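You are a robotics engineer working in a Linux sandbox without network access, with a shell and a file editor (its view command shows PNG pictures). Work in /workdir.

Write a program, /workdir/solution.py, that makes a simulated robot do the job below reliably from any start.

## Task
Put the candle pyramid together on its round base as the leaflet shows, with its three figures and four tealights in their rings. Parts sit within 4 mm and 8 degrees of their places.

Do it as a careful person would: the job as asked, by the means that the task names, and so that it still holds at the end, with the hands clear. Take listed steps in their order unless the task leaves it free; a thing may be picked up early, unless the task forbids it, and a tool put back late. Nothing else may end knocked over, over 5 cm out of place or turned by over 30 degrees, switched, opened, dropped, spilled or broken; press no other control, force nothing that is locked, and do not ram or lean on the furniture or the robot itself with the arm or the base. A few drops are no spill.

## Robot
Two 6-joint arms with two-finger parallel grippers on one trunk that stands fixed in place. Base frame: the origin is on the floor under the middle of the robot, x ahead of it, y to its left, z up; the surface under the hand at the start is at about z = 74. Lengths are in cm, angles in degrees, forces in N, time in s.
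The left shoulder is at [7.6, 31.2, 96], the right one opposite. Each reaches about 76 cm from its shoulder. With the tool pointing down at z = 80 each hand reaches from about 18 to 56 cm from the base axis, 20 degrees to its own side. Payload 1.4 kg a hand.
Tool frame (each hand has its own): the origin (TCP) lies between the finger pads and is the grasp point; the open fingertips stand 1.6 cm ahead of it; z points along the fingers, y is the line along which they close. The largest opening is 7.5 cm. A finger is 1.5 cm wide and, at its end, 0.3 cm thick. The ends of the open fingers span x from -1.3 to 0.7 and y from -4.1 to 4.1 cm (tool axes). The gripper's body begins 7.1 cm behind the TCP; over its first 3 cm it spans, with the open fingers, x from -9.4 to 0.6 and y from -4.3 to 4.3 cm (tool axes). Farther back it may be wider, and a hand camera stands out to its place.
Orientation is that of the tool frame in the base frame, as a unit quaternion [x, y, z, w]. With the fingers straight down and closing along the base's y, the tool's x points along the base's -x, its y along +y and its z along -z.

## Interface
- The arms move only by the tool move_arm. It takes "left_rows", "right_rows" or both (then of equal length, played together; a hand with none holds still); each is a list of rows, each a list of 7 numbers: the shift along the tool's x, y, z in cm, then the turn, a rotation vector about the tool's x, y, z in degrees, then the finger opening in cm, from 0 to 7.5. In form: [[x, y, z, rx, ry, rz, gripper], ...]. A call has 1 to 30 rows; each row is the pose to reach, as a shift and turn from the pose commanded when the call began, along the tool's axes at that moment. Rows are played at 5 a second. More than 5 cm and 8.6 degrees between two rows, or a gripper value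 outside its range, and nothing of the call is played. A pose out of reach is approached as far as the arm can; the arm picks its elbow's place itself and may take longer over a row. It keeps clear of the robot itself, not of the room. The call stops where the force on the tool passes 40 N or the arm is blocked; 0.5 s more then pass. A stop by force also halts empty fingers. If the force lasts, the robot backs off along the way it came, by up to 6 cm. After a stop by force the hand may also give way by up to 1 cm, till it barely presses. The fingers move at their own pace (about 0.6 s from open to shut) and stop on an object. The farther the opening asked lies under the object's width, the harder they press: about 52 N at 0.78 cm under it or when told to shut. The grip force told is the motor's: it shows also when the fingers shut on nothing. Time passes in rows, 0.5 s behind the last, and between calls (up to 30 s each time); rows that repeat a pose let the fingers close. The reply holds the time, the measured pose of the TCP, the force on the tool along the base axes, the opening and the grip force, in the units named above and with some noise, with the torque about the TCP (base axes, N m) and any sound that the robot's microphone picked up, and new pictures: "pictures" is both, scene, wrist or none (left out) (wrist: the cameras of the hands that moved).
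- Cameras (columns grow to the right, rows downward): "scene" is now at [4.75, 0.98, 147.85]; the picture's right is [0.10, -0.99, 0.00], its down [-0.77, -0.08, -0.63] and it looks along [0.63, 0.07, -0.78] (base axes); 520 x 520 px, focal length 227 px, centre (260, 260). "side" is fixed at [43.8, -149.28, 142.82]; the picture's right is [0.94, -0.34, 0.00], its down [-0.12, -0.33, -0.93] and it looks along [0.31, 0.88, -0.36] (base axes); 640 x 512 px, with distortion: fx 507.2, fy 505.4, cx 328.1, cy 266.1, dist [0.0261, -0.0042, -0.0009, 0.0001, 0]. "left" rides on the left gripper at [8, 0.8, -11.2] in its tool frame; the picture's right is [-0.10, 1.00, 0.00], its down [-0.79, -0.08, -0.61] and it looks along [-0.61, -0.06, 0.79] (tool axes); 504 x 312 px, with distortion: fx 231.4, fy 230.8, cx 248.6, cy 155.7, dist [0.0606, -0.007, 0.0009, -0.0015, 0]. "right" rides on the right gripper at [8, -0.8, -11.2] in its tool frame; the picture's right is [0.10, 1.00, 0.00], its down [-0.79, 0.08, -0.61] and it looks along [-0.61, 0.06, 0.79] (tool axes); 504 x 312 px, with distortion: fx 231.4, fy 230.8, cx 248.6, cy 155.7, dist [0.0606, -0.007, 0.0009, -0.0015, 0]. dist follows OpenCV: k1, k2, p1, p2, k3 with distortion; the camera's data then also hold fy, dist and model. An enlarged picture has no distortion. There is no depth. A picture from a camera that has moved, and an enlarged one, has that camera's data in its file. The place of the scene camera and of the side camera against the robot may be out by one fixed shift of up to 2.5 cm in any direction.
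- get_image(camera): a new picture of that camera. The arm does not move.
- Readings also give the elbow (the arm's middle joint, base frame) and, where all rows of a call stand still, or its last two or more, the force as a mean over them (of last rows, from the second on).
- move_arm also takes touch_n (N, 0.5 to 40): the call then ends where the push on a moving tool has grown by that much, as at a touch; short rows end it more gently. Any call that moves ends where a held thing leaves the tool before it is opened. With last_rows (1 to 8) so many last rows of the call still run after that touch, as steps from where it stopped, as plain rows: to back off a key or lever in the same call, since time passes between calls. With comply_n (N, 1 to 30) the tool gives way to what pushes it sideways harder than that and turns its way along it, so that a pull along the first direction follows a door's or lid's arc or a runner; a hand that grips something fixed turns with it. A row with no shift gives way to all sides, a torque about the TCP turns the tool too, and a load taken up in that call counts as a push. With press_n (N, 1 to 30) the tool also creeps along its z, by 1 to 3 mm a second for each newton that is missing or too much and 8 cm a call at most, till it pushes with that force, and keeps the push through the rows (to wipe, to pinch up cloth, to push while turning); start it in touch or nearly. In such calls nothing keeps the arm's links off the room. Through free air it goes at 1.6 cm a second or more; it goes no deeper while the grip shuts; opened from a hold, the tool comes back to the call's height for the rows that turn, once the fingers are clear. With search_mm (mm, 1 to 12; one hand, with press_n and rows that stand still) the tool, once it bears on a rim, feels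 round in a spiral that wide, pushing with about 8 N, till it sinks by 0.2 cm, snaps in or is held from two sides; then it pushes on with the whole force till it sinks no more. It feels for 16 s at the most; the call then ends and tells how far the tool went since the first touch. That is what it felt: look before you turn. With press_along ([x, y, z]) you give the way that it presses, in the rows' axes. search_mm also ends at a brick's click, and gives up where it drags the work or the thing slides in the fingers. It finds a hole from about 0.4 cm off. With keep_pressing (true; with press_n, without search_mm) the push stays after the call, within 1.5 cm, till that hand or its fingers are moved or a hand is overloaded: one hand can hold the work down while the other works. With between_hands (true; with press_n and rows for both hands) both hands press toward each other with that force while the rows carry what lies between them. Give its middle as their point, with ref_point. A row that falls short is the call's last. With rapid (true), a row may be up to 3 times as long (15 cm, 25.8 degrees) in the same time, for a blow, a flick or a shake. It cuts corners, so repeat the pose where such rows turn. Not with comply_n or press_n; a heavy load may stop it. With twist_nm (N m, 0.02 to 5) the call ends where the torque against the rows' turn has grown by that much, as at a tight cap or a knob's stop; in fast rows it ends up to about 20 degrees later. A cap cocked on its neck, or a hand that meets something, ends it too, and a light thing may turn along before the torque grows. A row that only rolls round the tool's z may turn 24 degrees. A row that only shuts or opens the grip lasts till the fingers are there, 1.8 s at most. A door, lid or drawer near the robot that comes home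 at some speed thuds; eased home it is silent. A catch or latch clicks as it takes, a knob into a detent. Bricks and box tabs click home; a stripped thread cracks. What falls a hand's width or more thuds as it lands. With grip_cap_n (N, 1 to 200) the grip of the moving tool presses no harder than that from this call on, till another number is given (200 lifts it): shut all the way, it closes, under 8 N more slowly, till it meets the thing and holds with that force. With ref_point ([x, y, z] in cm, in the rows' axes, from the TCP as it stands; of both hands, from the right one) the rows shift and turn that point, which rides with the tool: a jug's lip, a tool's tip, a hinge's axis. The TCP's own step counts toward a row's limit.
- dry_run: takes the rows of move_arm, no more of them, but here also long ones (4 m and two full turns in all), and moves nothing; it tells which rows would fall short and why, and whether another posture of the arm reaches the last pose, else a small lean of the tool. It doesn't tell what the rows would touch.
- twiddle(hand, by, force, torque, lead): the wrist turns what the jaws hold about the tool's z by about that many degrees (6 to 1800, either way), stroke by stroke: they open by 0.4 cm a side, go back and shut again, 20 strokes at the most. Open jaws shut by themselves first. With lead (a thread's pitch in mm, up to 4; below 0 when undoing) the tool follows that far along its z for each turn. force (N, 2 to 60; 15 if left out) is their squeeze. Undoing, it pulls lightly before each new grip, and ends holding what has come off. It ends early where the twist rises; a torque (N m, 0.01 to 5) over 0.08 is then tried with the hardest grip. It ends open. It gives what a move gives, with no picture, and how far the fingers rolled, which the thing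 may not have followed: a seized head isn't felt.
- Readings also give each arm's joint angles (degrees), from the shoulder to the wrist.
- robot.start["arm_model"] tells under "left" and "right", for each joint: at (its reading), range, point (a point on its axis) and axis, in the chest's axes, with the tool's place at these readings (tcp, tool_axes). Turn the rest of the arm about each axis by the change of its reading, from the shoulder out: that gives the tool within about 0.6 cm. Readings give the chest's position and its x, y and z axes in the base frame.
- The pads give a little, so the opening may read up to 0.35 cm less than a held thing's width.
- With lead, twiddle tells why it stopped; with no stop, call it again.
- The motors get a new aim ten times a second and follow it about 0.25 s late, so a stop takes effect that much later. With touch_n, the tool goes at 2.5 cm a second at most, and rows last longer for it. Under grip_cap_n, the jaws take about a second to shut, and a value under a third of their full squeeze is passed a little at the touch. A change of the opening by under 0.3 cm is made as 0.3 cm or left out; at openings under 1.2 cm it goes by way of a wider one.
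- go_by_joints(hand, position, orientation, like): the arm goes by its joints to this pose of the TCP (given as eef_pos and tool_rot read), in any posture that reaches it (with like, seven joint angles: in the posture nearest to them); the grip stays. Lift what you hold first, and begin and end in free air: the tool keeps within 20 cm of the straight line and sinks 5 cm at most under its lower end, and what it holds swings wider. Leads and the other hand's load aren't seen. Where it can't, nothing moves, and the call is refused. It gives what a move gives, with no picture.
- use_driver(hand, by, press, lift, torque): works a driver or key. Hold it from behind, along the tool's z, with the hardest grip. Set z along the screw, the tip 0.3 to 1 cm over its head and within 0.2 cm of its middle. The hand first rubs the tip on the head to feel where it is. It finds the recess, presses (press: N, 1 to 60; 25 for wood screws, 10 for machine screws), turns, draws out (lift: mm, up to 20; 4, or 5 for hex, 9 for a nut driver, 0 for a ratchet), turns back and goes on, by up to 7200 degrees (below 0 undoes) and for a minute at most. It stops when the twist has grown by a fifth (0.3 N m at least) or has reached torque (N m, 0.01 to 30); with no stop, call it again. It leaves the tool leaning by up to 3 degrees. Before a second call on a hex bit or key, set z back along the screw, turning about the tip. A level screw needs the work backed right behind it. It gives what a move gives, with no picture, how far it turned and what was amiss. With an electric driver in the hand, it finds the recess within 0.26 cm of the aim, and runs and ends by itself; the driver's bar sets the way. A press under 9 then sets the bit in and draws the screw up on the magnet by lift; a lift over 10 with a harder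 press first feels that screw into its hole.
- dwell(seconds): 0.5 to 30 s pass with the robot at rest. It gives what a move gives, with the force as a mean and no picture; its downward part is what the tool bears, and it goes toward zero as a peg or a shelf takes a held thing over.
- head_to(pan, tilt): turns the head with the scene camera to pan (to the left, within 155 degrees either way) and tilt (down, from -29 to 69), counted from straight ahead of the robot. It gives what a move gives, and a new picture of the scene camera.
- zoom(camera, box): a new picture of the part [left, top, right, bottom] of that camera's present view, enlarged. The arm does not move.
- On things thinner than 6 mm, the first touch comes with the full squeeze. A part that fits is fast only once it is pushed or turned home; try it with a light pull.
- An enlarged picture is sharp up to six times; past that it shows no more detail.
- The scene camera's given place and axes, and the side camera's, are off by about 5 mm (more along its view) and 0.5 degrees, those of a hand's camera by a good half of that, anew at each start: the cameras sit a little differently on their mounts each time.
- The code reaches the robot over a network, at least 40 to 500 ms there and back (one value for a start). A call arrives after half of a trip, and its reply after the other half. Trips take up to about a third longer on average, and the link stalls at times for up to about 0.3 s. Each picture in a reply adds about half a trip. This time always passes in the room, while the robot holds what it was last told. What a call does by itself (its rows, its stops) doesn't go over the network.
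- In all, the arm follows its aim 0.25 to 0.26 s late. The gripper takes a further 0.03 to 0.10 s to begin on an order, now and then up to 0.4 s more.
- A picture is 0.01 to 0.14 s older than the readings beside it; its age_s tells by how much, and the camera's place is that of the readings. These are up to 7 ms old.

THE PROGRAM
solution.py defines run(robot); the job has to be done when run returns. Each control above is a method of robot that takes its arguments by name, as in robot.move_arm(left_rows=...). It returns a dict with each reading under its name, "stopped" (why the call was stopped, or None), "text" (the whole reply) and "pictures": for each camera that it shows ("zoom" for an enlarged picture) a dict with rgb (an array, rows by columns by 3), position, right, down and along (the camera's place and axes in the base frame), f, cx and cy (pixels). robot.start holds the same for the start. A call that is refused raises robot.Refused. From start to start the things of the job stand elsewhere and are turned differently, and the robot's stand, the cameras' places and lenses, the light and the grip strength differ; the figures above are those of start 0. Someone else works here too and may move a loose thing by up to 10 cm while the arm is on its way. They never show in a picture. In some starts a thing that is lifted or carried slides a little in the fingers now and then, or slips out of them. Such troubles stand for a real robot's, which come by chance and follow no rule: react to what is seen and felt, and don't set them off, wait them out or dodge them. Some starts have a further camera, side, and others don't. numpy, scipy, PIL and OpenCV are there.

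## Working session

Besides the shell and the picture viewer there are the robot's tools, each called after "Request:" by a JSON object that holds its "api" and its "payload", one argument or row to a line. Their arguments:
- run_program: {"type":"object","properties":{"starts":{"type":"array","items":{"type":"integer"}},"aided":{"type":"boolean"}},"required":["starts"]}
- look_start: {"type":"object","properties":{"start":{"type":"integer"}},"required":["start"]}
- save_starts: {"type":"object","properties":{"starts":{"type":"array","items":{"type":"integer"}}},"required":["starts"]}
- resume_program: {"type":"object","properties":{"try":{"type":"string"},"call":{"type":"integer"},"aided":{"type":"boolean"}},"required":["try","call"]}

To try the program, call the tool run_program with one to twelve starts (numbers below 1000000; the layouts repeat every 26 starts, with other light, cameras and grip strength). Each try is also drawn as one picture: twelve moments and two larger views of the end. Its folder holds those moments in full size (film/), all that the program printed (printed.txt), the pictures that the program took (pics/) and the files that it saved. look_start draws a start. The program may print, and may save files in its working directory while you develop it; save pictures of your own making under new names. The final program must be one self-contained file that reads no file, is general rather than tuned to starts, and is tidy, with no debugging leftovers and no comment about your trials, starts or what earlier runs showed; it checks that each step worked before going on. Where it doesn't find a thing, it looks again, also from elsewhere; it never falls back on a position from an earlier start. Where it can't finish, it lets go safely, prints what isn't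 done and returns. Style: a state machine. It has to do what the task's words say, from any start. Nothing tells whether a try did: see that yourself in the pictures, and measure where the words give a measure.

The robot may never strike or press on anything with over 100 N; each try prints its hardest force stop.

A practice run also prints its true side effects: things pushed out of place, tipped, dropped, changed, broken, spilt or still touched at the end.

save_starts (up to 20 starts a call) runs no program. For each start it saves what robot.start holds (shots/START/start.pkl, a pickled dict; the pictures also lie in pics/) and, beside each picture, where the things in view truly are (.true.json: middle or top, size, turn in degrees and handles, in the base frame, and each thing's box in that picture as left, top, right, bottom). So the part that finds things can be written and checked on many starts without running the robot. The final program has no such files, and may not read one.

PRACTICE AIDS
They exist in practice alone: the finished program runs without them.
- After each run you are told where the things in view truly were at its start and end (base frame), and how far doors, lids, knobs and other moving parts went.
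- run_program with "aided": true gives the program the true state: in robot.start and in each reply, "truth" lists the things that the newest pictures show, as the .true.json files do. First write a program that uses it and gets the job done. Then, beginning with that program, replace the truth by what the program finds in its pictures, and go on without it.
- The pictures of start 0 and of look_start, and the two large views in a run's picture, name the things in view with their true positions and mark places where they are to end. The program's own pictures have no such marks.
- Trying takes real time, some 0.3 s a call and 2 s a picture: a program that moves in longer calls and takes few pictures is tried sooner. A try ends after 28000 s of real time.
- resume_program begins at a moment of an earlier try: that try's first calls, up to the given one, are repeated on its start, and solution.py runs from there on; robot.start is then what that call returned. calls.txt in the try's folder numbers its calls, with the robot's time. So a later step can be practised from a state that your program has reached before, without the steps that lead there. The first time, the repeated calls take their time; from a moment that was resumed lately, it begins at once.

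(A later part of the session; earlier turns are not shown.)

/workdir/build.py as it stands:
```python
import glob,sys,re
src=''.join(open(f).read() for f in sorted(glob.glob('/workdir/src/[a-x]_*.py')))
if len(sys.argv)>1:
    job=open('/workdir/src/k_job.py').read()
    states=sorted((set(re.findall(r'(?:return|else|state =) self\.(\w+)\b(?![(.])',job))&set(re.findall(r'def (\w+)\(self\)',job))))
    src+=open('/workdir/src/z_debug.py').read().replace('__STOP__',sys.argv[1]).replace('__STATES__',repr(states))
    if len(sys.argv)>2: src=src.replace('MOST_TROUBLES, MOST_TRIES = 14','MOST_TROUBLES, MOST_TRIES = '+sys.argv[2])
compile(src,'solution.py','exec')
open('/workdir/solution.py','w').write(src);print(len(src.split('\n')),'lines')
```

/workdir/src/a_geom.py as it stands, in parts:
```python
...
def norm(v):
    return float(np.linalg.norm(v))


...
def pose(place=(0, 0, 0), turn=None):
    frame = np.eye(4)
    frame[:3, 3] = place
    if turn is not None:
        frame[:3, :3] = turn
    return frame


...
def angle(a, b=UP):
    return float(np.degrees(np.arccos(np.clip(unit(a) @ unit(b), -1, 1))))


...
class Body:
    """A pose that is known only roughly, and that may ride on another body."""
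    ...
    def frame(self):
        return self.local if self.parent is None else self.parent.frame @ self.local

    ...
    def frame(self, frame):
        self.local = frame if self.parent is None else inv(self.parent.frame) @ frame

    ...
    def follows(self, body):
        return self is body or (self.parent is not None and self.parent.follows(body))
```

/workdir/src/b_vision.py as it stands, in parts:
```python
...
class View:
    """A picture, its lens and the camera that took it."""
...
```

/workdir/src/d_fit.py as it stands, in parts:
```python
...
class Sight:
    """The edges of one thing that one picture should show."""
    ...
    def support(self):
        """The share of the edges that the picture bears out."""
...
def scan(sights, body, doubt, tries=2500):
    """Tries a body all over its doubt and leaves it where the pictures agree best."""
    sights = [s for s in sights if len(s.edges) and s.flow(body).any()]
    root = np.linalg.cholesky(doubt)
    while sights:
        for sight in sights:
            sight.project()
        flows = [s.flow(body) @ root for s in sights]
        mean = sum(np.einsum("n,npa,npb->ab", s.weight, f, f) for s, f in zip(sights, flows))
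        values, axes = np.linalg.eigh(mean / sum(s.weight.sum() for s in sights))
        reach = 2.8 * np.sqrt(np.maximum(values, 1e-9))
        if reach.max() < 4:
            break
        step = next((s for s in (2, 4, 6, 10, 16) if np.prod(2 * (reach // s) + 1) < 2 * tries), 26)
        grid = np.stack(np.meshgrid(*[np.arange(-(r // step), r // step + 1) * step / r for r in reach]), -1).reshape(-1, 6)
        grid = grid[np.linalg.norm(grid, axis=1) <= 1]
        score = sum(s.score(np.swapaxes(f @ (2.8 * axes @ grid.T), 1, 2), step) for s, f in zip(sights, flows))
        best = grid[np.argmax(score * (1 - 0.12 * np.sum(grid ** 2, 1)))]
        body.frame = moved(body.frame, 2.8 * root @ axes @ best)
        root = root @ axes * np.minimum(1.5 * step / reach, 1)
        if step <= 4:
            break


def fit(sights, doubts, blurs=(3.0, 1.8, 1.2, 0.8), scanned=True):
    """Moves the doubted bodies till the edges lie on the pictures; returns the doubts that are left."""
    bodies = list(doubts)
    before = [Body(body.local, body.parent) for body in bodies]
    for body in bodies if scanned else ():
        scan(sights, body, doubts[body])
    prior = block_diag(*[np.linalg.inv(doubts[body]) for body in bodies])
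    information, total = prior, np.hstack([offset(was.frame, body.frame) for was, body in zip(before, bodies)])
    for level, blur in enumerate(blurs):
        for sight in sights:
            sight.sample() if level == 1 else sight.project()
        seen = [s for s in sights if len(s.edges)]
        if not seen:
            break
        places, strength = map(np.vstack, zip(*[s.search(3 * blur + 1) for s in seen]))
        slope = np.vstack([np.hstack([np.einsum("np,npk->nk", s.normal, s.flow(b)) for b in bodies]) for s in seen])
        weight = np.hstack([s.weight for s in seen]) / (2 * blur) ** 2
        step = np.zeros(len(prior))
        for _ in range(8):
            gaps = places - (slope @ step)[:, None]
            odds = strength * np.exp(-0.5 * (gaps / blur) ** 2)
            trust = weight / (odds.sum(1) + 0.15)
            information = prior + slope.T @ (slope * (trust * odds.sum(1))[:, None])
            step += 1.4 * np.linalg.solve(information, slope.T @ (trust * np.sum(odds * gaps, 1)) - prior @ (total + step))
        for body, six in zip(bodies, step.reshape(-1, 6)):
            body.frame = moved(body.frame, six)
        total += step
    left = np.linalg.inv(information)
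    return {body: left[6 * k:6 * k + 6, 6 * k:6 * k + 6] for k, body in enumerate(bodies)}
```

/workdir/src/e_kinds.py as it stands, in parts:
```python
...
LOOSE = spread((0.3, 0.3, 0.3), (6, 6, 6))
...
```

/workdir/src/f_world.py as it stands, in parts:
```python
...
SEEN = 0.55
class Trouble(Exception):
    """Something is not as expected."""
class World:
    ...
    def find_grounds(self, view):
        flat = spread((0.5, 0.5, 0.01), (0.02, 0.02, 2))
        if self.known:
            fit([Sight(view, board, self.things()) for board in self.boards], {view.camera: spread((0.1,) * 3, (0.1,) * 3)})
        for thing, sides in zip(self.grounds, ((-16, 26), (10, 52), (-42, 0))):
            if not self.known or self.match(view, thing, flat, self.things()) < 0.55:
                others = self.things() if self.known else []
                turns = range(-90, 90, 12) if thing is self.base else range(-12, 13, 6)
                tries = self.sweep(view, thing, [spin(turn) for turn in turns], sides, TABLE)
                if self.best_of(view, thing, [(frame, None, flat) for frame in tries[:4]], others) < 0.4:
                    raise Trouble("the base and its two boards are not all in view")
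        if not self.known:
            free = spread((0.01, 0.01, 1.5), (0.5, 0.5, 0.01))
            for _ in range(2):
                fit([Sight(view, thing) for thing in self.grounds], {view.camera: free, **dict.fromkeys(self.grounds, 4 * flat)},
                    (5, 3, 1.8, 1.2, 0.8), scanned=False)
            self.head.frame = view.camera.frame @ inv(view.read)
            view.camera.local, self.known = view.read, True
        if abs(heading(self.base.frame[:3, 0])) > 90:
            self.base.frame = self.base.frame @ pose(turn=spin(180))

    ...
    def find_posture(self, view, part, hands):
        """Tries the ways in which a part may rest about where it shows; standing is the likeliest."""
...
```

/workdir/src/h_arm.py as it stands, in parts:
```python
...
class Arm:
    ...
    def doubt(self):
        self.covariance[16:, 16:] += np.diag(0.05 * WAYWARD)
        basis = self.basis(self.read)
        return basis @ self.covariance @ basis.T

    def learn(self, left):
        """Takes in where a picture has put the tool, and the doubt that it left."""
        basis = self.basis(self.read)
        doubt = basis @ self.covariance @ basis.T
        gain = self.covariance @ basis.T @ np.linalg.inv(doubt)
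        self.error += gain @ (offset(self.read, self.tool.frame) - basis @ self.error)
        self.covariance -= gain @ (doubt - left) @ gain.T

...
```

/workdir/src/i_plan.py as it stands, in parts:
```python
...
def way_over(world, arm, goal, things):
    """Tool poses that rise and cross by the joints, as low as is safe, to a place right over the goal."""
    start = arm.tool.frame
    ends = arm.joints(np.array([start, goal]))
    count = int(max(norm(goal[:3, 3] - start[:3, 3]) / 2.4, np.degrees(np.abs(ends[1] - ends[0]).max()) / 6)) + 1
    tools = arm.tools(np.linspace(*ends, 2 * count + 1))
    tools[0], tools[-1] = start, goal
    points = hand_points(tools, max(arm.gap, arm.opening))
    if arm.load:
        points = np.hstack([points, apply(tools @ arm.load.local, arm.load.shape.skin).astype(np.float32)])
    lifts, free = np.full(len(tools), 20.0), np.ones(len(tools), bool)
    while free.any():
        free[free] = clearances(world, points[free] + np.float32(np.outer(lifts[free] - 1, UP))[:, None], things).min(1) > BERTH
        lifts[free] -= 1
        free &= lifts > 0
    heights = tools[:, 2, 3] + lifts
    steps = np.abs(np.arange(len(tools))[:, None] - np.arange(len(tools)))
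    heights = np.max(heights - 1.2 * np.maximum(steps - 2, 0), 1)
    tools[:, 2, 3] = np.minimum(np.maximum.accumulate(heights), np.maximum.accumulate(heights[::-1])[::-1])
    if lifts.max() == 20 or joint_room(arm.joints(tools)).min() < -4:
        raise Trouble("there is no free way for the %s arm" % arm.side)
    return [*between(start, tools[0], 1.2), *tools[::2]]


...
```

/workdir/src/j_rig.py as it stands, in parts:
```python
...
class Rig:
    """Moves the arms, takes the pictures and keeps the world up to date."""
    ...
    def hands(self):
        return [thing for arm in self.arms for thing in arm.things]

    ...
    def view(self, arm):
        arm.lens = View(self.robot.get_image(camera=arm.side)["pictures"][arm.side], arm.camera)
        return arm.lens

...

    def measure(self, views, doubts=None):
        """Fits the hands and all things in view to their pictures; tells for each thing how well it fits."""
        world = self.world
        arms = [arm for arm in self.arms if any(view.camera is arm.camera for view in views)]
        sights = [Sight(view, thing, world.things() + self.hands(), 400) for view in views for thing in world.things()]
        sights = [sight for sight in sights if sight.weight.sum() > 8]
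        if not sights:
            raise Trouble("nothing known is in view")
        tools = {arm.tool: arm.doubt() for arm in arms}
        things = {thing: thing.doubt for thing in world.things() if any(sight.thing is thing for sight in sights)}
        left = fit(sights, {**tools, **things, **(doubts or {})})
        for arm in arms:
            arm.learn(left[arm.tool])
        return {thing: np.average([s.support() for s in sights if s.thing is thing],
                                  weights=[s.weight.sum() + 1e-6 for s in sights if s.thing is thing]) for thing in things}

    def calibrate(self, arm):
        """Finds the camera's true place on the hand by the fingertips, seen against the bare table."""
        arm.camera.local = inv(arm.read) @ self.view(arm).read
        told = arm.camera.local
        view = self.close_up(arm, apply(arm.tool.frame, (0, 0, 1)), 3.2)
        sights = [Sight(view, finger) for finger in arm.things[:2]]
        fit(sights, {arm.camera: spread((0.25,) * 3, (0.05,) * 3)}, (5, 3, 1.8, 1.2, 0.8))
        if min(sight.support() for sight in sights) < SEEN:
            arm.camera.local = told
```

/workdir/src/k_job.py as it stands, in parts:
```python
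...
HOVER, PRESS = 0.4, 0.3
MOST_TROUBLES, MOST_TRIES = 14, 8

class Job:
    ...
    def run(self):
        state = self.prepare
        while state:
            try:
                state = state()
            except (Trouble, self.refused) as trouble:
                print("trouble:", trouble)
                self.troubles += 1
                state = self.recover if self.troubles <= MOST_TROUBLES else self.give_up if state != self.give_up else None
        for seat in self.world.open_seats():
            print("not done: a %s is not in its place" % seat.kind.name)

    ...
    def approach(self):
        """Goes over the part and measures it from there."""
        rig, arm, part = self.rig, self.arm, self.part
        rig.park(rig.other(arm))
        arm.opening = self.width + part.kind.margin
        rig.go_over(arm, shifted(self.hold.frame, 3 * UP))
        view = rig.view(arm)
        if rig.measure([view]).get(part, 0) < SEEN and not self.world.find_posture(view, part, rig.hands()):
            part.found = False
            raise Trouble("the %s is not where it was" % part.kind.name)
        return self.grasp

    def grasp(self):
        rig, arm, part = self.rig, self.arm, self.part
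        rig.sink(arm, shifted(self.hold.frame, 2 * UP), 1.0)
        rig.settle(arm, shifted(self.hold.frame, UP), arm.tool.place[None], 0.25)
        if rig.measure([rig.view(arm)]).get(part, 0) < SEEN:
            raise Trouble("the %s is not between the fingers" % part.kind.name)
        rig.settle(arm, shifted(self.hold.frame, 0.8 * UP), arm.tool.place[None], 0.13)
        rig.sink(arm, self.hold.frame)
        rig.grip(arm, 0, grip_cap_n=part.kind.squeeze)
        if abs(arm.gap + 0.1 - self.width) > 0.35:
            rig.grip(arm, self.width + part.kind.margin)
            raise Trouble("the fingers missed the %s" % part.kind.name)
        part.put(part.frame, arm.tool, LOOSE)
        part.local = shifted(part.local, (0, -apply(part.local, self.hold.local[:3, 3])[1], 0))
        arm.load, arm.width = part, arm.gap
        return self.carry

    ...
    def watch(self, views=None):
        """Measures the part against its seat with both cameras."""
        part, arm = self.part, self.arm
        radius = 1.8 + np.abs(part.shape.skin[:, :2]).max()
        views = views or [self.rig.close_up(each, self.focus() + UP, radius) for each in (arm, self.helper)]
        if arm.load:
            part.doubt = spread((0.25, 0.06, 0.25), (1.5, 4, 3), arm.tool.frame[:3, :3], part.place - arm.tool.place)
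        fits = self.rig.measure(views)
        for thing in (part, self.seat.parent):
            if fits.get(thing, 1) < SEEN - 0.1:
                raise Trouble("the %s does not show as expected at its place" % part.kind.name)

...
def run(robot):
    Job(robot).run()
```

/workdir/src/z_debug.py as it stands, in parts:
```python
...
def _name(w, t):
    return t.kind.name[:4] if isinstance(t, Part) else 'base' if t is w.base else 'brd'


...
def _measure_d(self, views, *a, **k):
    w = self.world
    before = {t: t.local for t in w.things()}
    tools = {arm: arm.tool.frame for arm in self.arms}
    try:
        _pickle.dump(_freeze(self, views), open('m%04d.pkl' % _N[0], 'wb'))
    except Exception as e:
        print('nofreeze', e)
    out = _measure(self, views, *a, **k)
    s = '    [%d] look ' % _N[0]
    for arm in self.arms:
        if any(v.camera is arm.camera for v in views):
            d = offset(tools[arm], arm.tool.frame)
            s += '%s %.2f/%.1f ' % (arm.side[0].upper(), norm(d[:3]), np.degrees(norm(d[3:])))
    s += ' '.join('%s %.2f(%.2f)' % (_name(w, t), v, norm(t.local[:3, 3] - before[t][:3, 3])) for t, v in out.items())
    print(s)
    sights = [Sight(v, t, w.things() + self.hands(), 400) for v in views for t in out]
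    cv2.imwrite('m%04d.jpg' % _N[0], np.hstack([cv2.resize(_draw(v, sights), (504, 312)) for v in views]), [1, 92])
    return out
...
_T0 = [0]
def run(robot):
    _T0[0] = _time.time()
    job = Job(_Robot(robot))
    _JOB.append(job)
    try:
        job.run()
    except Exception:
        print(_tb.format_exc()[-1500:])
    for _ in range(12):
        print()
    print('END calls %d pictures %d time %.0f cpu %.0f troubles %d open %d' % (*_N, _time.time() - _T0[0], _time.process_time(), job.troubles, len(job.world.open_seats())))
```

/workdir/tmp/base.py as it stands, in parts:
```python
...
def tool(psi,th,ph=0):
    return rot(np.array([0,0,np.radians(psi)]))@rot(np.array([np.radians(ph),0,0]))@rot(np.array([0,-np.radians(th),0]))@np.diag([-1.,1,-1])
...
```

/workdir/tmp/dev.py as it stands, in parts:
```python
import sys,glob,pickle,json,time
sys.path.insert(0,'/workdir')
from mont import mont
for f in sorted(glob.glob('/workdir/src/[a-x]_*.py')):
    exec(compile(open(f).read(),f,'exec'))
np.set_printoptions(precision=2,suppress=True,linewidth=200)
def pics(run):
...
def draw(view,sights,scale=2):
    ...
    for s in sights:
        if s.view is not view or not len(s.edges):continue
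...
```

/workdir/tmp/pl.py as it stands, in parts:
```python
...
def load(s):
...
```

View /workdir/tmp/a.png

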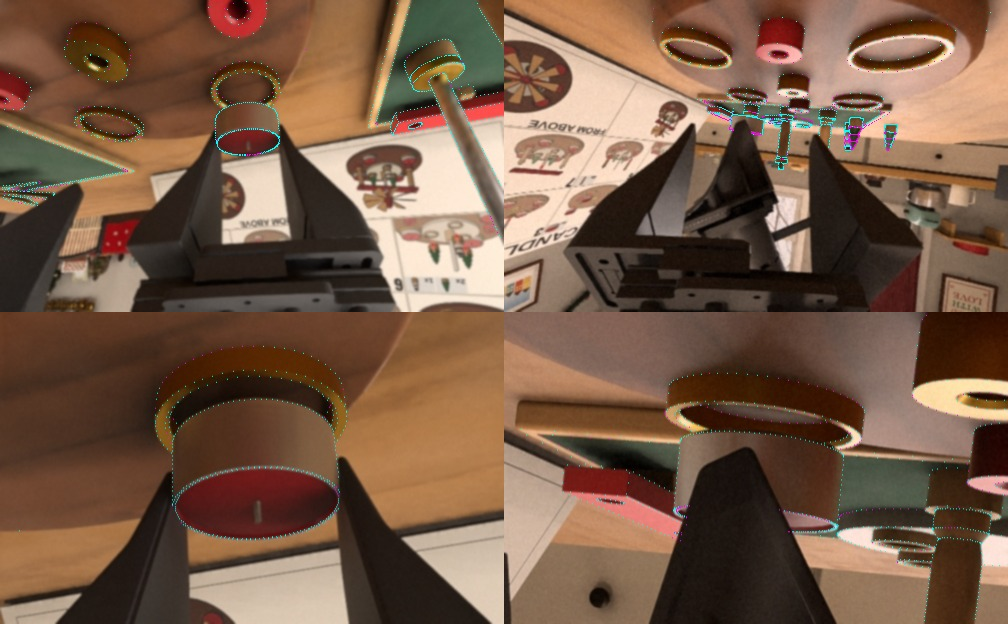

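Request:
{"api": "run_program", "payload": {
  "starts": [26],
  "aided": true
}}

```text
start 26: the simulator could not run this start; take another
```

```bash
cd /workdir && ls runs | tail -3; free -m; df -h /workdir | tail -1; ls runs/010* 2>/dev/null | head
```

```text
008_start38
009_start26
010_start26
               total        used        free      shared  buff/cache   available
Mem:            3984         303        3741          13         126        3680
Swap:              0           0           0
/dev/vda        252G  1.8G   80G   3% /
m0014.jpg
m0014.pkl
m0016.jpg
m0016.pkl
m0019.jpg
m0019.pkl
m0023.jpg
m0023.pkl
m0030.jpg
m0030.pkl
```

Request:
{"api": "run_program", "payload": {
  "starts": [52],
  "aided": true
}}

```text
start 52: the simulator could not run this start; take another
```

```bash
cd /workdir; ls -la --time-style=full-iso runs/010* | tail -30; ls -la --time-style=full-iso runs/011* | tail -12; tail -30 runs/010*/printed.txt; tail -5 runs/010*/calls.txt; ps aux --sort=-%cpu | head -8
```

```text
total 2896
drwxr-xr-x  4 agent agent   4096 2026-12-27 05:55:48.328377174 +0000 .
drwxr-xr-x 23 agent agent   4096 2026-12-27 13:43:36.331116672 +0000 ..
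drwxr-xr-x  2 agent agent   4096 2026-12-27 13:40:57.339123812 +0000 .link
-rw-r--r--  1 agent agent  40098 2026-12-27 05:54:50.944395772 +0000 m0014.jpg
-rw-r--r--  1 agent agent 222569 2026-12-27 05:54:49.914463971 +0000 m0014.pkl
-rw-r--r--  1 agent agent  45081 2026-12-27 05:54:55.728283393 +0000 m0016.jpg
-rw-r--r--  1 agent agent 244273 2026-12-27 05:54:54.896296274 +0000 m0016.pkl
-rw-r--r--  1 agent agent  37291 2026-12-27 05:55:09.454971143 +0000 m0019.jpg
-rw-r--r--  1 agent agent 219220 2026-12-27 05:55:09.055789683 +0000 m0019.pkl
-rw-r--r--  1 agent agent  35106 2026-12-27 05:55:13.462299216 +0000 m0023.jpg
-rw-r--r--  1 agent agent 210843 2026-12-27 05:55:12.964773471 +0000 m0023.pkl
-rw-r--r--  1 agent agent  87902 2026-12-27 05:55:29.015113970 +0000 m0030.jpg
-rw-r--r--  1 agent agent 474863 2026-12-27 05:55:27.805030605 +0000 m0030.pkl
-rw-r--r--  1 agent agent  61500 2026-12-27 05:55:40.877886847 +0000 m0039.jpg
-rw-r--r--  1 agent agent 360177 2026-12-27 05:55:40.436427829 +0000 m0039.pkl
-rw-r--r--  1 agent agent  59642 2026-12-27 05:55:44.564049473 +0000 m0042.jpg
-rw-r--r--  1 agent agent 364274 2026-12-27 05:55:43.888884595 +0000 m0042.pkl
-rw-r--r--  1 agent agent 368273 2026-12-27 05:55:48.331946646 +0000 m0046.pkl
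drwxr-xr-x  2 agent agent   4096 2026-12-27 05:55:48.291614746 +0000 pics
-rw-r--r--  1 agent agent   2404 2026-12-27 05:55:47.204377225 +0000 printed.txt
-rw-r--r--  1 agent agent  83305 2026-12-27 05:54:16.962625087 +0000 solution.py
-rw-r--r--  1 agent agent  88186 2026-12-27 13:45:05.111402960 +0000 m0030.jpg
-rw-r--r--  1 agent agent 462695 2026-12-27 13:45:04.204034484 +0000 m0030.pkl
-rw-r--r--  1 agent agent  58104 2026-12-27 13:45:13.403291760 +0000 m0035.jpg
-rw-r--r--  1 agent agent 331711 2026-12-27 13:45:13.061933817 +0000 m0035.pkl
-rw-r--r--  1 agent agent  57944 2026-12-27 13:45:21.227388287 +0000 m0040.jpg
-rw-r--r--  1 agent agent 331389 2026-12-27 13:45:20.628363351 +0000 m0040.pkl
-rw-r--r--  1 agent agent  55425 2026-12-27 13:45:31.173912228 +0000 m0044.jpg
-rw-r--r--  1 agent agent 330583 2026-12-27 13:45:30.642081966 +0000 m0044.pkl
-rw-r--r--  1 agent agent 339770 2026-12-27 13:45:35.649139850 +0000 m0048.pkl
drwxr-xr-x  2 agent agent   4096 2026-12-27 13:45:35.621107855 +0000 pics
-rw-r--r--  1 agent agent   2772 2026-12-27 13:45:34.247787650 +0000 printed.txt
-rw-r--r--  1 agent agent  83305 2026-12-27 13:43:36.342494640 +0000 solution.py
[0] 0s cpu 1 PREPARE 
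[8] 6s cpu 1 SURVEY 
    base [51.83  5.51 74.  ] spin(60,23,t0) turn(56,35,t0) pill(54,23,t0) pill(48,23,t0) cros(67,31,t0) fan (62,-27,t0) teal(43,-12,t0) teal(44,-22,t0) teal(54,-12,t0) teal(46,-34,t0) snow(44,33,t0) fir(44,28,t0) fir(36,38,t0)
[12] 23s cpu 15 CHOOSE 
[12] 23s cpu 15 ORIENT 
    [14] look L 1.37/1.6 base 0.82(0.04) brd 0.87(0.05) brd 0.84(0.09) spin 0.78(0.01) turn 0.83(0.01) pill 0.78(0.01) pill 0.77(0.01) cros 0.64(0.34) fan  0.80(0.08) teal 0.91(0.14) snow 0.60(0.07) fir 0.76(0.08)
    [16] look R 1.37/5.1 base 0.72(0.08) brd 0.80(0.08) brd 0.86(0.06) spin 0.70(0.01) turn 0.79(0.02) pill 0.85(0.01) cros 0.64(0.09) fan  0.89(0.09) teal 0.90(0.08) teal 0.91(0.08) teal 0.87(0.10) teal 0.89(0.03)
[16] 38s cpu 18 CHOOSE 
[16] 41s cpu 21 APPROACH tealight at [ 43.28 -12.38  75.  ] tilt 0 left hold -45/30 
    [19] look L 0.43/1.0 base 0.83(0.10) brd 0.89(0.08) fan  0.79(0.19) teal 0.94(0.02) teal 0.71(0.16) teal 0.92(0.08) teal 0.89(0.23)
[19] 51s cpu 22 GRASP 
    [22] settle x2 miss [-0.05  0.06  0.01] lag [-0.16 -0.06  0.4  -0.22  0.06  0.07]
    [23] look L 0.12/0.2 base 0.83(0.06) brd 0.84(0.08) fan  0.80(0.18) teal 0.97(0.10) teal 0.60(0.24) teal 0.94(0.08) teal 0.59(0.10)
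    [24] settle x1 miss [-0.05  0.04 -0.06] lag [-0.2  -0.03  0.36  0.06 -0.12  0.17]
[26] 59s cpu 23 CARRY gap 3.71 force 14
[27] 62s cpu 23 TAKE_BEARINGS 
    [30] look L 0.24/0.1 R 0.39/2.7 base 0.66(0.05) brd 0.77(0.01) brd 0.84(0.03) spin 0.89(0.01) turn 0.76(0.08) pill 0.90(0.00) pill 0.88(0.01) cros 0.86(0.33) fan  0.82(0.27) teal 0.78(0.28) snow 0.77(0.08) fir 0.55(0.11) fir 0.62(0.13)
        part-seat [-0.31 -0.02  2.99] tilt [-0.2  2.8  0.1] | seen-true [ 0.04 -0.03 -0.01] true tilt 1
[31] 73s cpu 25 LINE_UP 
    [37] settle x6 miss [-0.01 -0.07  0.01] lag [-0.11 -0.1   0.28 -0.04 -0.02  0.07]
    [39] look L 0.09/0.2 R 0.03/0.1 base 0.63(0.02) brd 0.79(0.01) turn 0.85(0.06) pill 0.97(0.02) cros 0.79(0.10) teal 0.90(0.05)
        part-seat [-0.04 -0.05  1.13] tilt [-0.5 -1.6 -0.2] | seen-true [0.05 0.04 0.03] true tilt 2
[39] 83s cpu 25 LOWER 
    [42] look L 0.05/0.0 R 0.02/0.0 base 0.60(0.02) brd 0.75(0.04) spin 0.60(0.03) turn 0.81(0.02) pill 0.96(0.01) cros 0.80(0.07) teal 0.86(0.01)
        part-seat [ 0.06 -0.06  0.12] tilt [ 0.1  0.4 -0.2] | seen-true [-0.02  0.02  0.02] true tilt 0
[42] 87s cpu 26 RELEASE 
[44] 89s cpu 26 VERIFY 
USER       PID %CPU %MEM    VSZ   RSS TTY      STAT START   TIME COMMAND
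root      1916  0.5  0.0      0     0 ?        I    05:23   5:11 [kdamond.0]
root         1  0.2  0.3  65300 13168 ?        S<Ll 04:31   2:49 /process_api --firecracker-init --addr 0.0.0.0:2024 --max-ws-buffer-size 32768 --block-local-connections --log-vsock-port 5002 --control-vsock-port 5001 --listen-vsock-port 2024 --tcp-readiness-only --auth-required
root      2506  0.0  0.0      0     0 ?        I    15:19   0:01 [kworker/0:2-virtio_vsock]
root        41  0.0  0.0      0     0 ?        S    04:31   0:03 [kcompactd0]
root      2362  0.0  0.0      0     0 ?        I    05:54   0:02 [kworker/1:2-virtio_vsock]
root        15  0.0  0.0      0     0 ?        I    04:31   0:02 [rcu_preempt]tail: cannot open 'runs/010*/calls.txt' for reading: No such file or directory
```

```bash
cd /workdir
cat > tmp/m.py <<'E'
exec(open('/workdir/tmp/dev.py').read())
class _R: start=pickle.load(open('/workdir/shots/3/start.pkl','rb'));Refused=KeyError
def thaw(f):
    d=pickle.load(open(f,'rb'));rig=Rig(_R);w=rig.world;w.known=True;w.head.frame=d['head']
    B=w.grounds+w.parts+[a.tool for a in rig.arms]
    for t,(l,p,db,fo,se) in zip(B,d['things']):
        t.local,t.parent,t.doubt=l,None if p is None else B[p],db
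        if isinstance(t,Part):t.found,t.seat=fo,None if se is None else w.seats[se]
    for a,s in zip(rig.arms,d['arms']):
        for k in('error','covariance','read','aim','gap','opening','lag','width'):setattr(a,k,s[k])
        a.tool.local,a.camera.local,a.load=s['tool'],s['camera'],None if s['load'] is None else B[s['load']]
        for fi,side in zip(a.things,(-1,1)):fi.local=pose((0,side*a.gap/2,0))
    V=[]
    for v in d['views']:
        q=View.__new__(View);q.camera=rig.arms[v['arm']].camera;q.rgb=cv2.imdecode(v['rgb'],1).astype(np.float32)
        q.focal,q.centre,q.dist,q.maps=v['focal'],v['centre'],v['dist'],{};q.size=np.array(q.rgb.shape[1::-1]);V.append(q)
    return rig,V
if __name__=='__main__':
    import faulthandler;faulthandler.dump_traceback_later(10,exit=True)
    for f in sys.argv[1:]:
        rig,V=thaw(f);t0=time.time();print({getattr(t,'kind',None) and t.kind.name:round(v,2) for t,v in rig.measure(V).items()},time.time()-t0)
E
export OMP_NUM_THREADS=1; timeout 30 python tmp/m.py runs/010_start26/m0046.pkl 2>&1 | tail -8
python - <<'E'
def sub(f,a,b):
    s=open(f).read();assert s.count(a)==1,(f,a,s.count(a));open(f,'w').write(s.replace(a,b))
sub('src/d_fit.py','''    root = np.linalg.cholesky(doubt)
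    while sights:
''','''    root, coarse = np.linalg.cholesky(doubt), np.inf
    for _ in range(4 if sights else 0):
''')
sub('src/d_fit.py','''        grid = np.stack(np.meshgrid(''','''        if step >= coarse:
            break
        coarse, reach = step, np.maximum(reach, 1e-3)
        span = np.minimum(reach // step, [2, 2, 2, 4, 8, 8] if step == 26 else 99)
        grid = np.stack(np.meshgrid(''')
sub('src/d_fit.py','[np.arange(-(r // step), r // step + 1) * step / r for r in reach]','[np.arange(-n, n + 1) * step / r for n, r in zip(span, reach)]')
sub('src/d_fit.py','coarse, reach = step, np.maximum(reach, 1e-3)\n        span = np.minimum(reach // step, [2, 2, 2, 4, 8, 8] if step == 26 else 99)','coarse, span = step, np.minimum(reach // step, (1, 1, 2, 3, 6, 6) if step == 26 else 99)')
sub('src/i_plan.py','''    while free.any():
        free[free] =''','''    for _ in range(20):
        if not free.any():
            break
        free[free] =''')
sub('src/i_plan.py','''        free &= lifts > 0
''','')
sub('src/k_job.py','''        while state:
            try:
                state = state()
''','''        for _ in range(MOST_STEPS):
            if state is None:
                break
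            try:
                state = state()
''')
sub('src/k_job.py','MOST_TROUBLES, MOST_TRIES = 14, 8','MOST_TROUBLES, MOST_TRIES, MOST_STEPS = 14, 8, 400')
sub('build.py',"MOST_TROUBLES, MOST_TRIES = 14','MOST_TROUBLES, MOST_TRIES = '","MOST_STEPS = 14','MOST_STEPS = '")
sub('src/z_debug.py','''    _T0[0] = _time.time()
''','''    _T0[0] = _time.time()
    import faulthandler, signal
    faulthandler.dump_traceback_later(__LIMIT__ + 60, exit=True)
    def _late(*a):
        raise RuntimeError('watchdog')
    try:
        signal.signal(signal.SIGALRM, _late)
        signal.alarm(__LIMIT__)
    except ValueError:
        print('no alarm')
''')
sub('build.py',".replace('__STATES__'",".replace('__LIMIT__',sys.argv[3] if len(sys.argv)>3 else '900').replace('__STATES__'")
sub('src/z_debug.py','''    for _ in range(12):
        print()
''','''    signal.alarm(0)
    print('.' * 1500)
''')
E
grep -n "while" src/*.py; timeout 30 python tmp/m.py runs/010_start26/m0046.pkl runs/011*/m0048.pkl 2>&1 | tail -8; for d in runs/008_*; do stat -c '%w %y' $d/printed.txt | cut -c12-19,47-56; done | tr '\n' ';'; ls -la runs/010_start26/.link
```

```text
Timeout (0:00:10)!
Thread 0x00007f92f8efd780 (most recent call first):
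  File "/workdir/src/b_vision.py", line 45 in project
  File "/workdir/src/d_fit.py", line 29 in project
  File "/workdir/src/d_fit.py", line 87 in scan
  File "/workdir/src/d_fit.py", line 110 in fit
  File "/workdir/src/j_rig.py", line 121 in measure
  File "/workdir/tmp/m.py", line 21 in <module>
{None: np.float64(0.75), 'spindle': np.float64(0.69), 'turntable': np.float64(0.79), 'pillar': np.float64(0.96), 'cross beam': np.float64(0.78), 'tealight': np.float64(0.87)} 0.3287036418914795
{None: np.float64(0.84), 'spindle': np.float64(0.7), 'turntable': np.float64(0.77), 'pillar': np.float64(0.96), 'cross beam': np.float64(0.64), 'tealight': np.float64(0.87)} 0.29112672805786133
05:13:41 05:13:41.;05:13:44 05:13:44.;05:13:44 05:13:44.;05:13:43 05:13:43.;05:14:53 05:14:53.;05:14:18 05:14:18.;05:14:19 05:14:19.;05:14:16 05:14:16.;05:14:22 05:14:22.;05:14:54 05:14:54.;05:14:54 05:14:54.;05:14:57 05:14:57.;total 404
drwxr-xr-x 2 agent agent 4096 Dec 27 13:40 .
drwxr-xr-x 4 agent agent 4096 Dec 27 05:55 ..
-rw-r--r-- 1 agent agent 5364 Jan  1  1970 answer0
-rw-r--r-- 1 agent agent 3950 Jan  1  1970 answer1
-rw-r--r-- 1 agent agent 2159 Jan  1  1970 answer10
-rw-r--r-- 1 agent agent 2159 Jan  1  1970 answer11
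-rw-r--r-- 1 agent agent 2159 Jan  1  1970 answer12
-rw-r--r-- 1 agent agent 3810 Jan  1  1970 answer13
-rw-r--r-- 1 agent agent 2215 Jan  1  1970 answer14
-rw-r--r-- 1 agent agent 3958 Jan  1  1970 answer15
-rw-r--r-- 1 agent agent 2357 Jan  1  1970 answer16
-rw-r--r-- 1 agent agent 3832 Jan  1  1970 answer17
-rw-r--r-- 1 agent agent 3976 Jan  1  1970 answer18
-rw-r--r-- 1 agent agent 2355 Jan  1  1970 answer19
-rw-r--r-- 1 agent agent 2355 Jan  1  1970 answer2
-rw-r--r-- 1 agent agent 3958 Jan  1  1970 answer20
-rw-r--r-- 1 agent agent 3966 Jan  1  1970 answer21
-rw-r--r-- 1 agent agent 3966 Jan  1  1970 answer22
-rw-r--r-- 1 agent agent 2355 Jan  1  1970 answer23
-rw-r--r-- 1 agent agent 3970 Jan  1  1970 answer24
-rw-r--r-- 1 agent agent 3970 Jan  1  1970 answer25
-rw-r--r-- 1 agent agent 4124 Jan  1  1970 answer26
-rw-r--r-- 1 agent agent 3983 Jan  1  1970 answer27
-rw-r--r-- 1 agent agent 3963 Jan  1  1970 answer28
-rw-r--r-- 1 agent agent 2354 Jan  1  1970 answer29
-rw-r--r-- 1 agent agent 2435 Jan  1  1970 answer3
-rw-r--r-- 1 agent agent 2356 Jan  1  1970 answer30
-rw-r--r-- 1 agent agent 3959 Jan  1  1970 answer31
-rw-r--r-- 1 agent agent 3957 Jan  1  1970 answer32
-rw-r--r-- 1 agent agent 3963 Jan  1  1970 answer33
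-rw-r--r-- 1 agent agent 3953 Jan  1  1970 answer34
-rw-r--r-- 1 agent agent 3953 Jan  1  1970 answer35
-rw-r--r-- 1 agent agent 3953 Jan  1  1970 answer36
-rw-r--r-- 1 agent agent 3957 Jan  1  1970 answer37
-rw-r--r-- 1 agent agent 2434 Jan  1  1970 answer38
-rw-r--r-- 1 agent agent 2434 Jan  1  1970 answer39
-rw-r--r-- 1 agent agent 3828 Jan  1  1970 answer4
-rw-r--r-- 1 agent agent 3973 Jan  1  1970 answer40
-rw-r--r-- 1 agent agent 2434 Jan  1  1970 answer41
-rw-r--r-- 1 agent agent 2434 Jan  1  1970 answer42
-rw-r--r-- 1 agent agent 4111 Jan  1  1970 answer43
-rw-r--r-- 1 agent agent 4115 Jan  1  1970 answer44
-rw-r--r-- 1 agent agent 2434 Jan  1  1970 answer45
-rw-r--r-- 1 agent agent 2434 Jan  1  1970 answer46
-rw-r--r-- 1 agent agent 3686 Jan  1  1970 answer5
-rw-r--r-- 1 agent agent 2081 Jan  1  1970 answer6
-rw-r--r-- 1 agent agent 2159 Jan  1  1970 answer7
-rw-r--r-- 1 agent agent 3694 Jan  1  1970 answer8
-rw-r--r-- 1 agent agent 3575 Jan  1  1970 answer9
-rw-r--r-- 1 agent agent  578 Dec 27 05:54 call1
-rw-r--r-- 1 agent agent   88 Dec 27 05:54 call10
-rw-r--r-- 1 agent agent   89 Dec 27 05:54 call11
-rw-r--r-- 1 agent agent   89 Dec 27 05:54 call12
-rw-r--r-- 1 agent agent 1893 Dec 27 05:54 call13
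-rw-r--r-- 1 agent agent   64 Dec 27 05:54 call14
-rw-r--r-- 1 agent agent 2399 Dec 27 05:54 call15
-rw-r--r-- 1 agent agent   65 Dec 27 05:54 call16
-rw-r--r-- 1 agent agent 2227 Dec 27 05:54 call17
-rw-r--r-- 1 agent agent 2727 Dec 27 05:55 call18
-rw-r--r-- 1 agent agent   64 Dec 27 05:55 call19
-rw-r--r-- 1 agent agent   64 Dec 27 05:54 call2
-rw-r--r-- 1 agent agent  588 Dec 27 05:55 call20
-rw-r--r-- 1 agent agent  864 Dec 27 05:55 call21
-rw-r--r-- 1 agent agent  866 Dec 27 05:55 call22
-rw-r--r-- 1 agent agent   64 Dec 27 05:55 call23
-rw-r--r-- 1 agent agent  866 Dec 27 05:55 call24
-rw-r--r-- 1 agent agent  467 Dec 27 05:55 call25
-rw-r--r-- 1 agent agent 1128 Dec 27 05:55 call26
-rw-r--r-- 1 agent agent 2014 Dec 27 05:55 call27
-rw-r--r-- 1 agent agent 3785 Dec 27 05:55 call28
-rw-r--r-- 1 agent agent   64 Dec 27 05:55 call29
-rw-r--r-- 1 agent agent   87 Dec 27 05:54 call3
-rw-r--r-- 1 agent agent   65 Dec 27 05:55 call30
-rw-r--r-- 1 agent agent  447 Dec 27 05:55 call31
-rw-r--r-- 1 agent agent  873 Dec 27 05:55 call32
-rw-r--r-- 1 agent agent  879 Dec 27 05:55 call33
-rw-r--r-- 1 agent agent  878 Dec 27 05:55 call34
-rw-r--r-- 1 agent agent  872 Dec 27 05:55 call35
-rw-r--r-- 1 agent agent  875 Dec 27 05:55 call36
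-rw-r--r-- 1 agent agent  860 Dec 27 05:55 call37
-rw-r--r-- 1 agent agent   87 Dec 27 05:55 call38
-rw-r--r-- 1 agent agent   88 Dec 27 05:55 call39
-rw-r--r-- 1 agent agent  422 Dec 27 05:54 call4
-rw-r--r-- 1 agent agent  591 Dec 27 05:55 call40
-rw-r--r-- 1 agent agent   87 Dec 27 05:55 call41
-rw-r--r-- 1 agent agent   88 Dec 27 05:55 call42
-rw-r--r-- 1 agent agent  339 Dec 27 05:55 call43
-rw-r--r-- 1 agent agent  728 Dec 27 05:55 call44
-rw-r--r-- 1 agent agent   87 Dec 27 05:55 call45
-rw-r--r-- 1 agent agent   88 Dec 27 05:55 call46
-rw-r--r-- 1 agent agent 1380 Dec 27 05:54 call5
-rw-r--r-- 1 agent agent   65 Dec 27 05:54 call6
-rw-r--r-- 1 agent agent   88 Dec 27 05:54 call7
-rw-r--r-- 1 agent agent  410 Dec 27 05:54 call8
-rw-r--r-- 1 agent agent   66 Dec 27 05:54 call9
-rw-r--r-- 1 agent agent    4 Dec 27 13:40 end
-rw-r--r-- 1 agent agent    5 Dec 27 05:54 pid
-rw-r--r-- 1 agent agent    0 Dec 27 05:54 up
```

```bash
cd /workdir && python - <<'E'
def sub(f,a,b):
    s=open(f).read();assert s.count(a)==1,(f,a,s.count(a));open(f,'w').write(s.replace(a,b))
sub('src/d_fit.py','''def fit(sights, doubts, blurs=(3.0, 1.8, 1.2, 0.8), scanned=True):
    """Moves the doubted bodies till the edges lie on the pictures; returns the doubts that are left."""''','''def fit(sights, doubts, blurs=(3.0, 1.8, 1.2, 0.8), scanned=None):
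    """Moves the doubted bodies till the edges lie on the pictures; returns the doubts that are left.

    The scanned bodies, all if none are named, are first looked for all over their doubt.
    """''')
sub('src/d_fit.py','for body in bodies if scanned else ():','for body in bodies if scanned is None else scanned:')
sub('src/f_world.py','scanned=False','scanned=()')
s=open('src/j_rig.py').read()
a=s.index('    def measure(');b=s.index('    def calibrate')
s=s[:a]+'''    def measure(self, views, *wanted):
        """Fits the hands and the wanted things to pictures; tells for each thing in view how well it fits.

        Other parts serve as landmarks, and stay where they were thought to be.
        """
        world = self.world
        arms = [arm for arm in self.arms if any(view.camera is arm.camera for view in views)]
        landmarks = [part for part in world.things(*world.grounds) if not any(thing.follows(part) for thing in wanted)]
        sights = [Sight(view, thing, world.things() + self.hands(), 400) for view in views for thing in world.things()
                  if thing not in landmarks or (thing.doubt is not LOOSE and norm(thing.middle - view.camera.place) < 30)]
        sights = [sight for sight in sights if sight.weight.sum() > 8]
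        if not sights:
            raise Trouble("nothing known is in view")
        things = [thing for thing in world.things() if any(sight.thing is thing for sight in sights)]
        doubts = {**{arm.tool: arm.doubt() for arm in arms}, **{thing: thing.doubt for thing in things}}
        before = [part.local for part in landmarks]
        left = fit(sights, doubts, scanned=[arm.tool for arm in arms] + [thing for thing in wanted if thing in things])
        fits = {}
        for thing in things:
            own = [sight for sight in sights if sight.thing is thing]
            fits[thing] = np.average([sight.support() for sight in own], weights=[sight.weight.sum() + 1e-6 for sight in own])
        for part, local in zip(landmarks, before):
            part.local = local
        for arm in arms:
            arm.learn(left[arm.tool])
        return fits

'''+s[b:]
open('src/j_rig.py','w').write(s)
sub('src/k_job.py','''        view = rig.view(arm)
        if rig.measure([view]).get(part, 0) < SEEN and not self.world.find_posture(view, part, rig.hands()):
            part.found = False
            raise Trouble("the %s is not where it was" % part.kind.name)
        return self.grasp''','''        view, was = rig.view(arm), Body(part.frame)
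        if rig.measure([view], part).get(part, 0) < SEEN + 0.1 and not self.world.find_posture(view, part, rig.hands()):
            part.found = False
            raise Trouble("the %s is not where it was" % part.kind.name)
        as_planned = norm(part.place - was.place) < 0.7 and angle(part.axis, was.frame[:3, 2]) < 5
        return self.grasp if as_planned else self.choose''')
sub('src/k_job.py','rig.measure([rig.view(arm)]).get(part, 0)','rig.measure([rig.view(arm)], part).get(part, 0)')
sub('src/k_job.py','fits = self.rig.measure(views)','fits = self.rig.measure(views, self.seat.parent, part)')
sub('src/z_debug.py',"    s += ' '.join('%s %.2f(%.2f)' % (_name(w, t), v, norm(t.local[:3, 3] - before[t][:3, 3])) for t, v in out.items())","    s += ' '.join('%s %.2f(%.2f)' % (_name(w, t).upper(), v, norm(t.local[:3, 3] - before[t][:3, 3])) if t in a else '%s %.0f' % (_name(w, t)[:2], 100 * v) for t, v in out.items())")
E
export OMP_NUM_THREADS=1; timeout 30 python tmp/m.py runs/010_start26/m0046.pkl | tail -3; grep -n "while" src/*.py; python build.py 13 3 1000
```

```text
{None: np.float64(0.72), 'tealight': np.float64(0.87)} 0.2764911651611328
1755 lines
```

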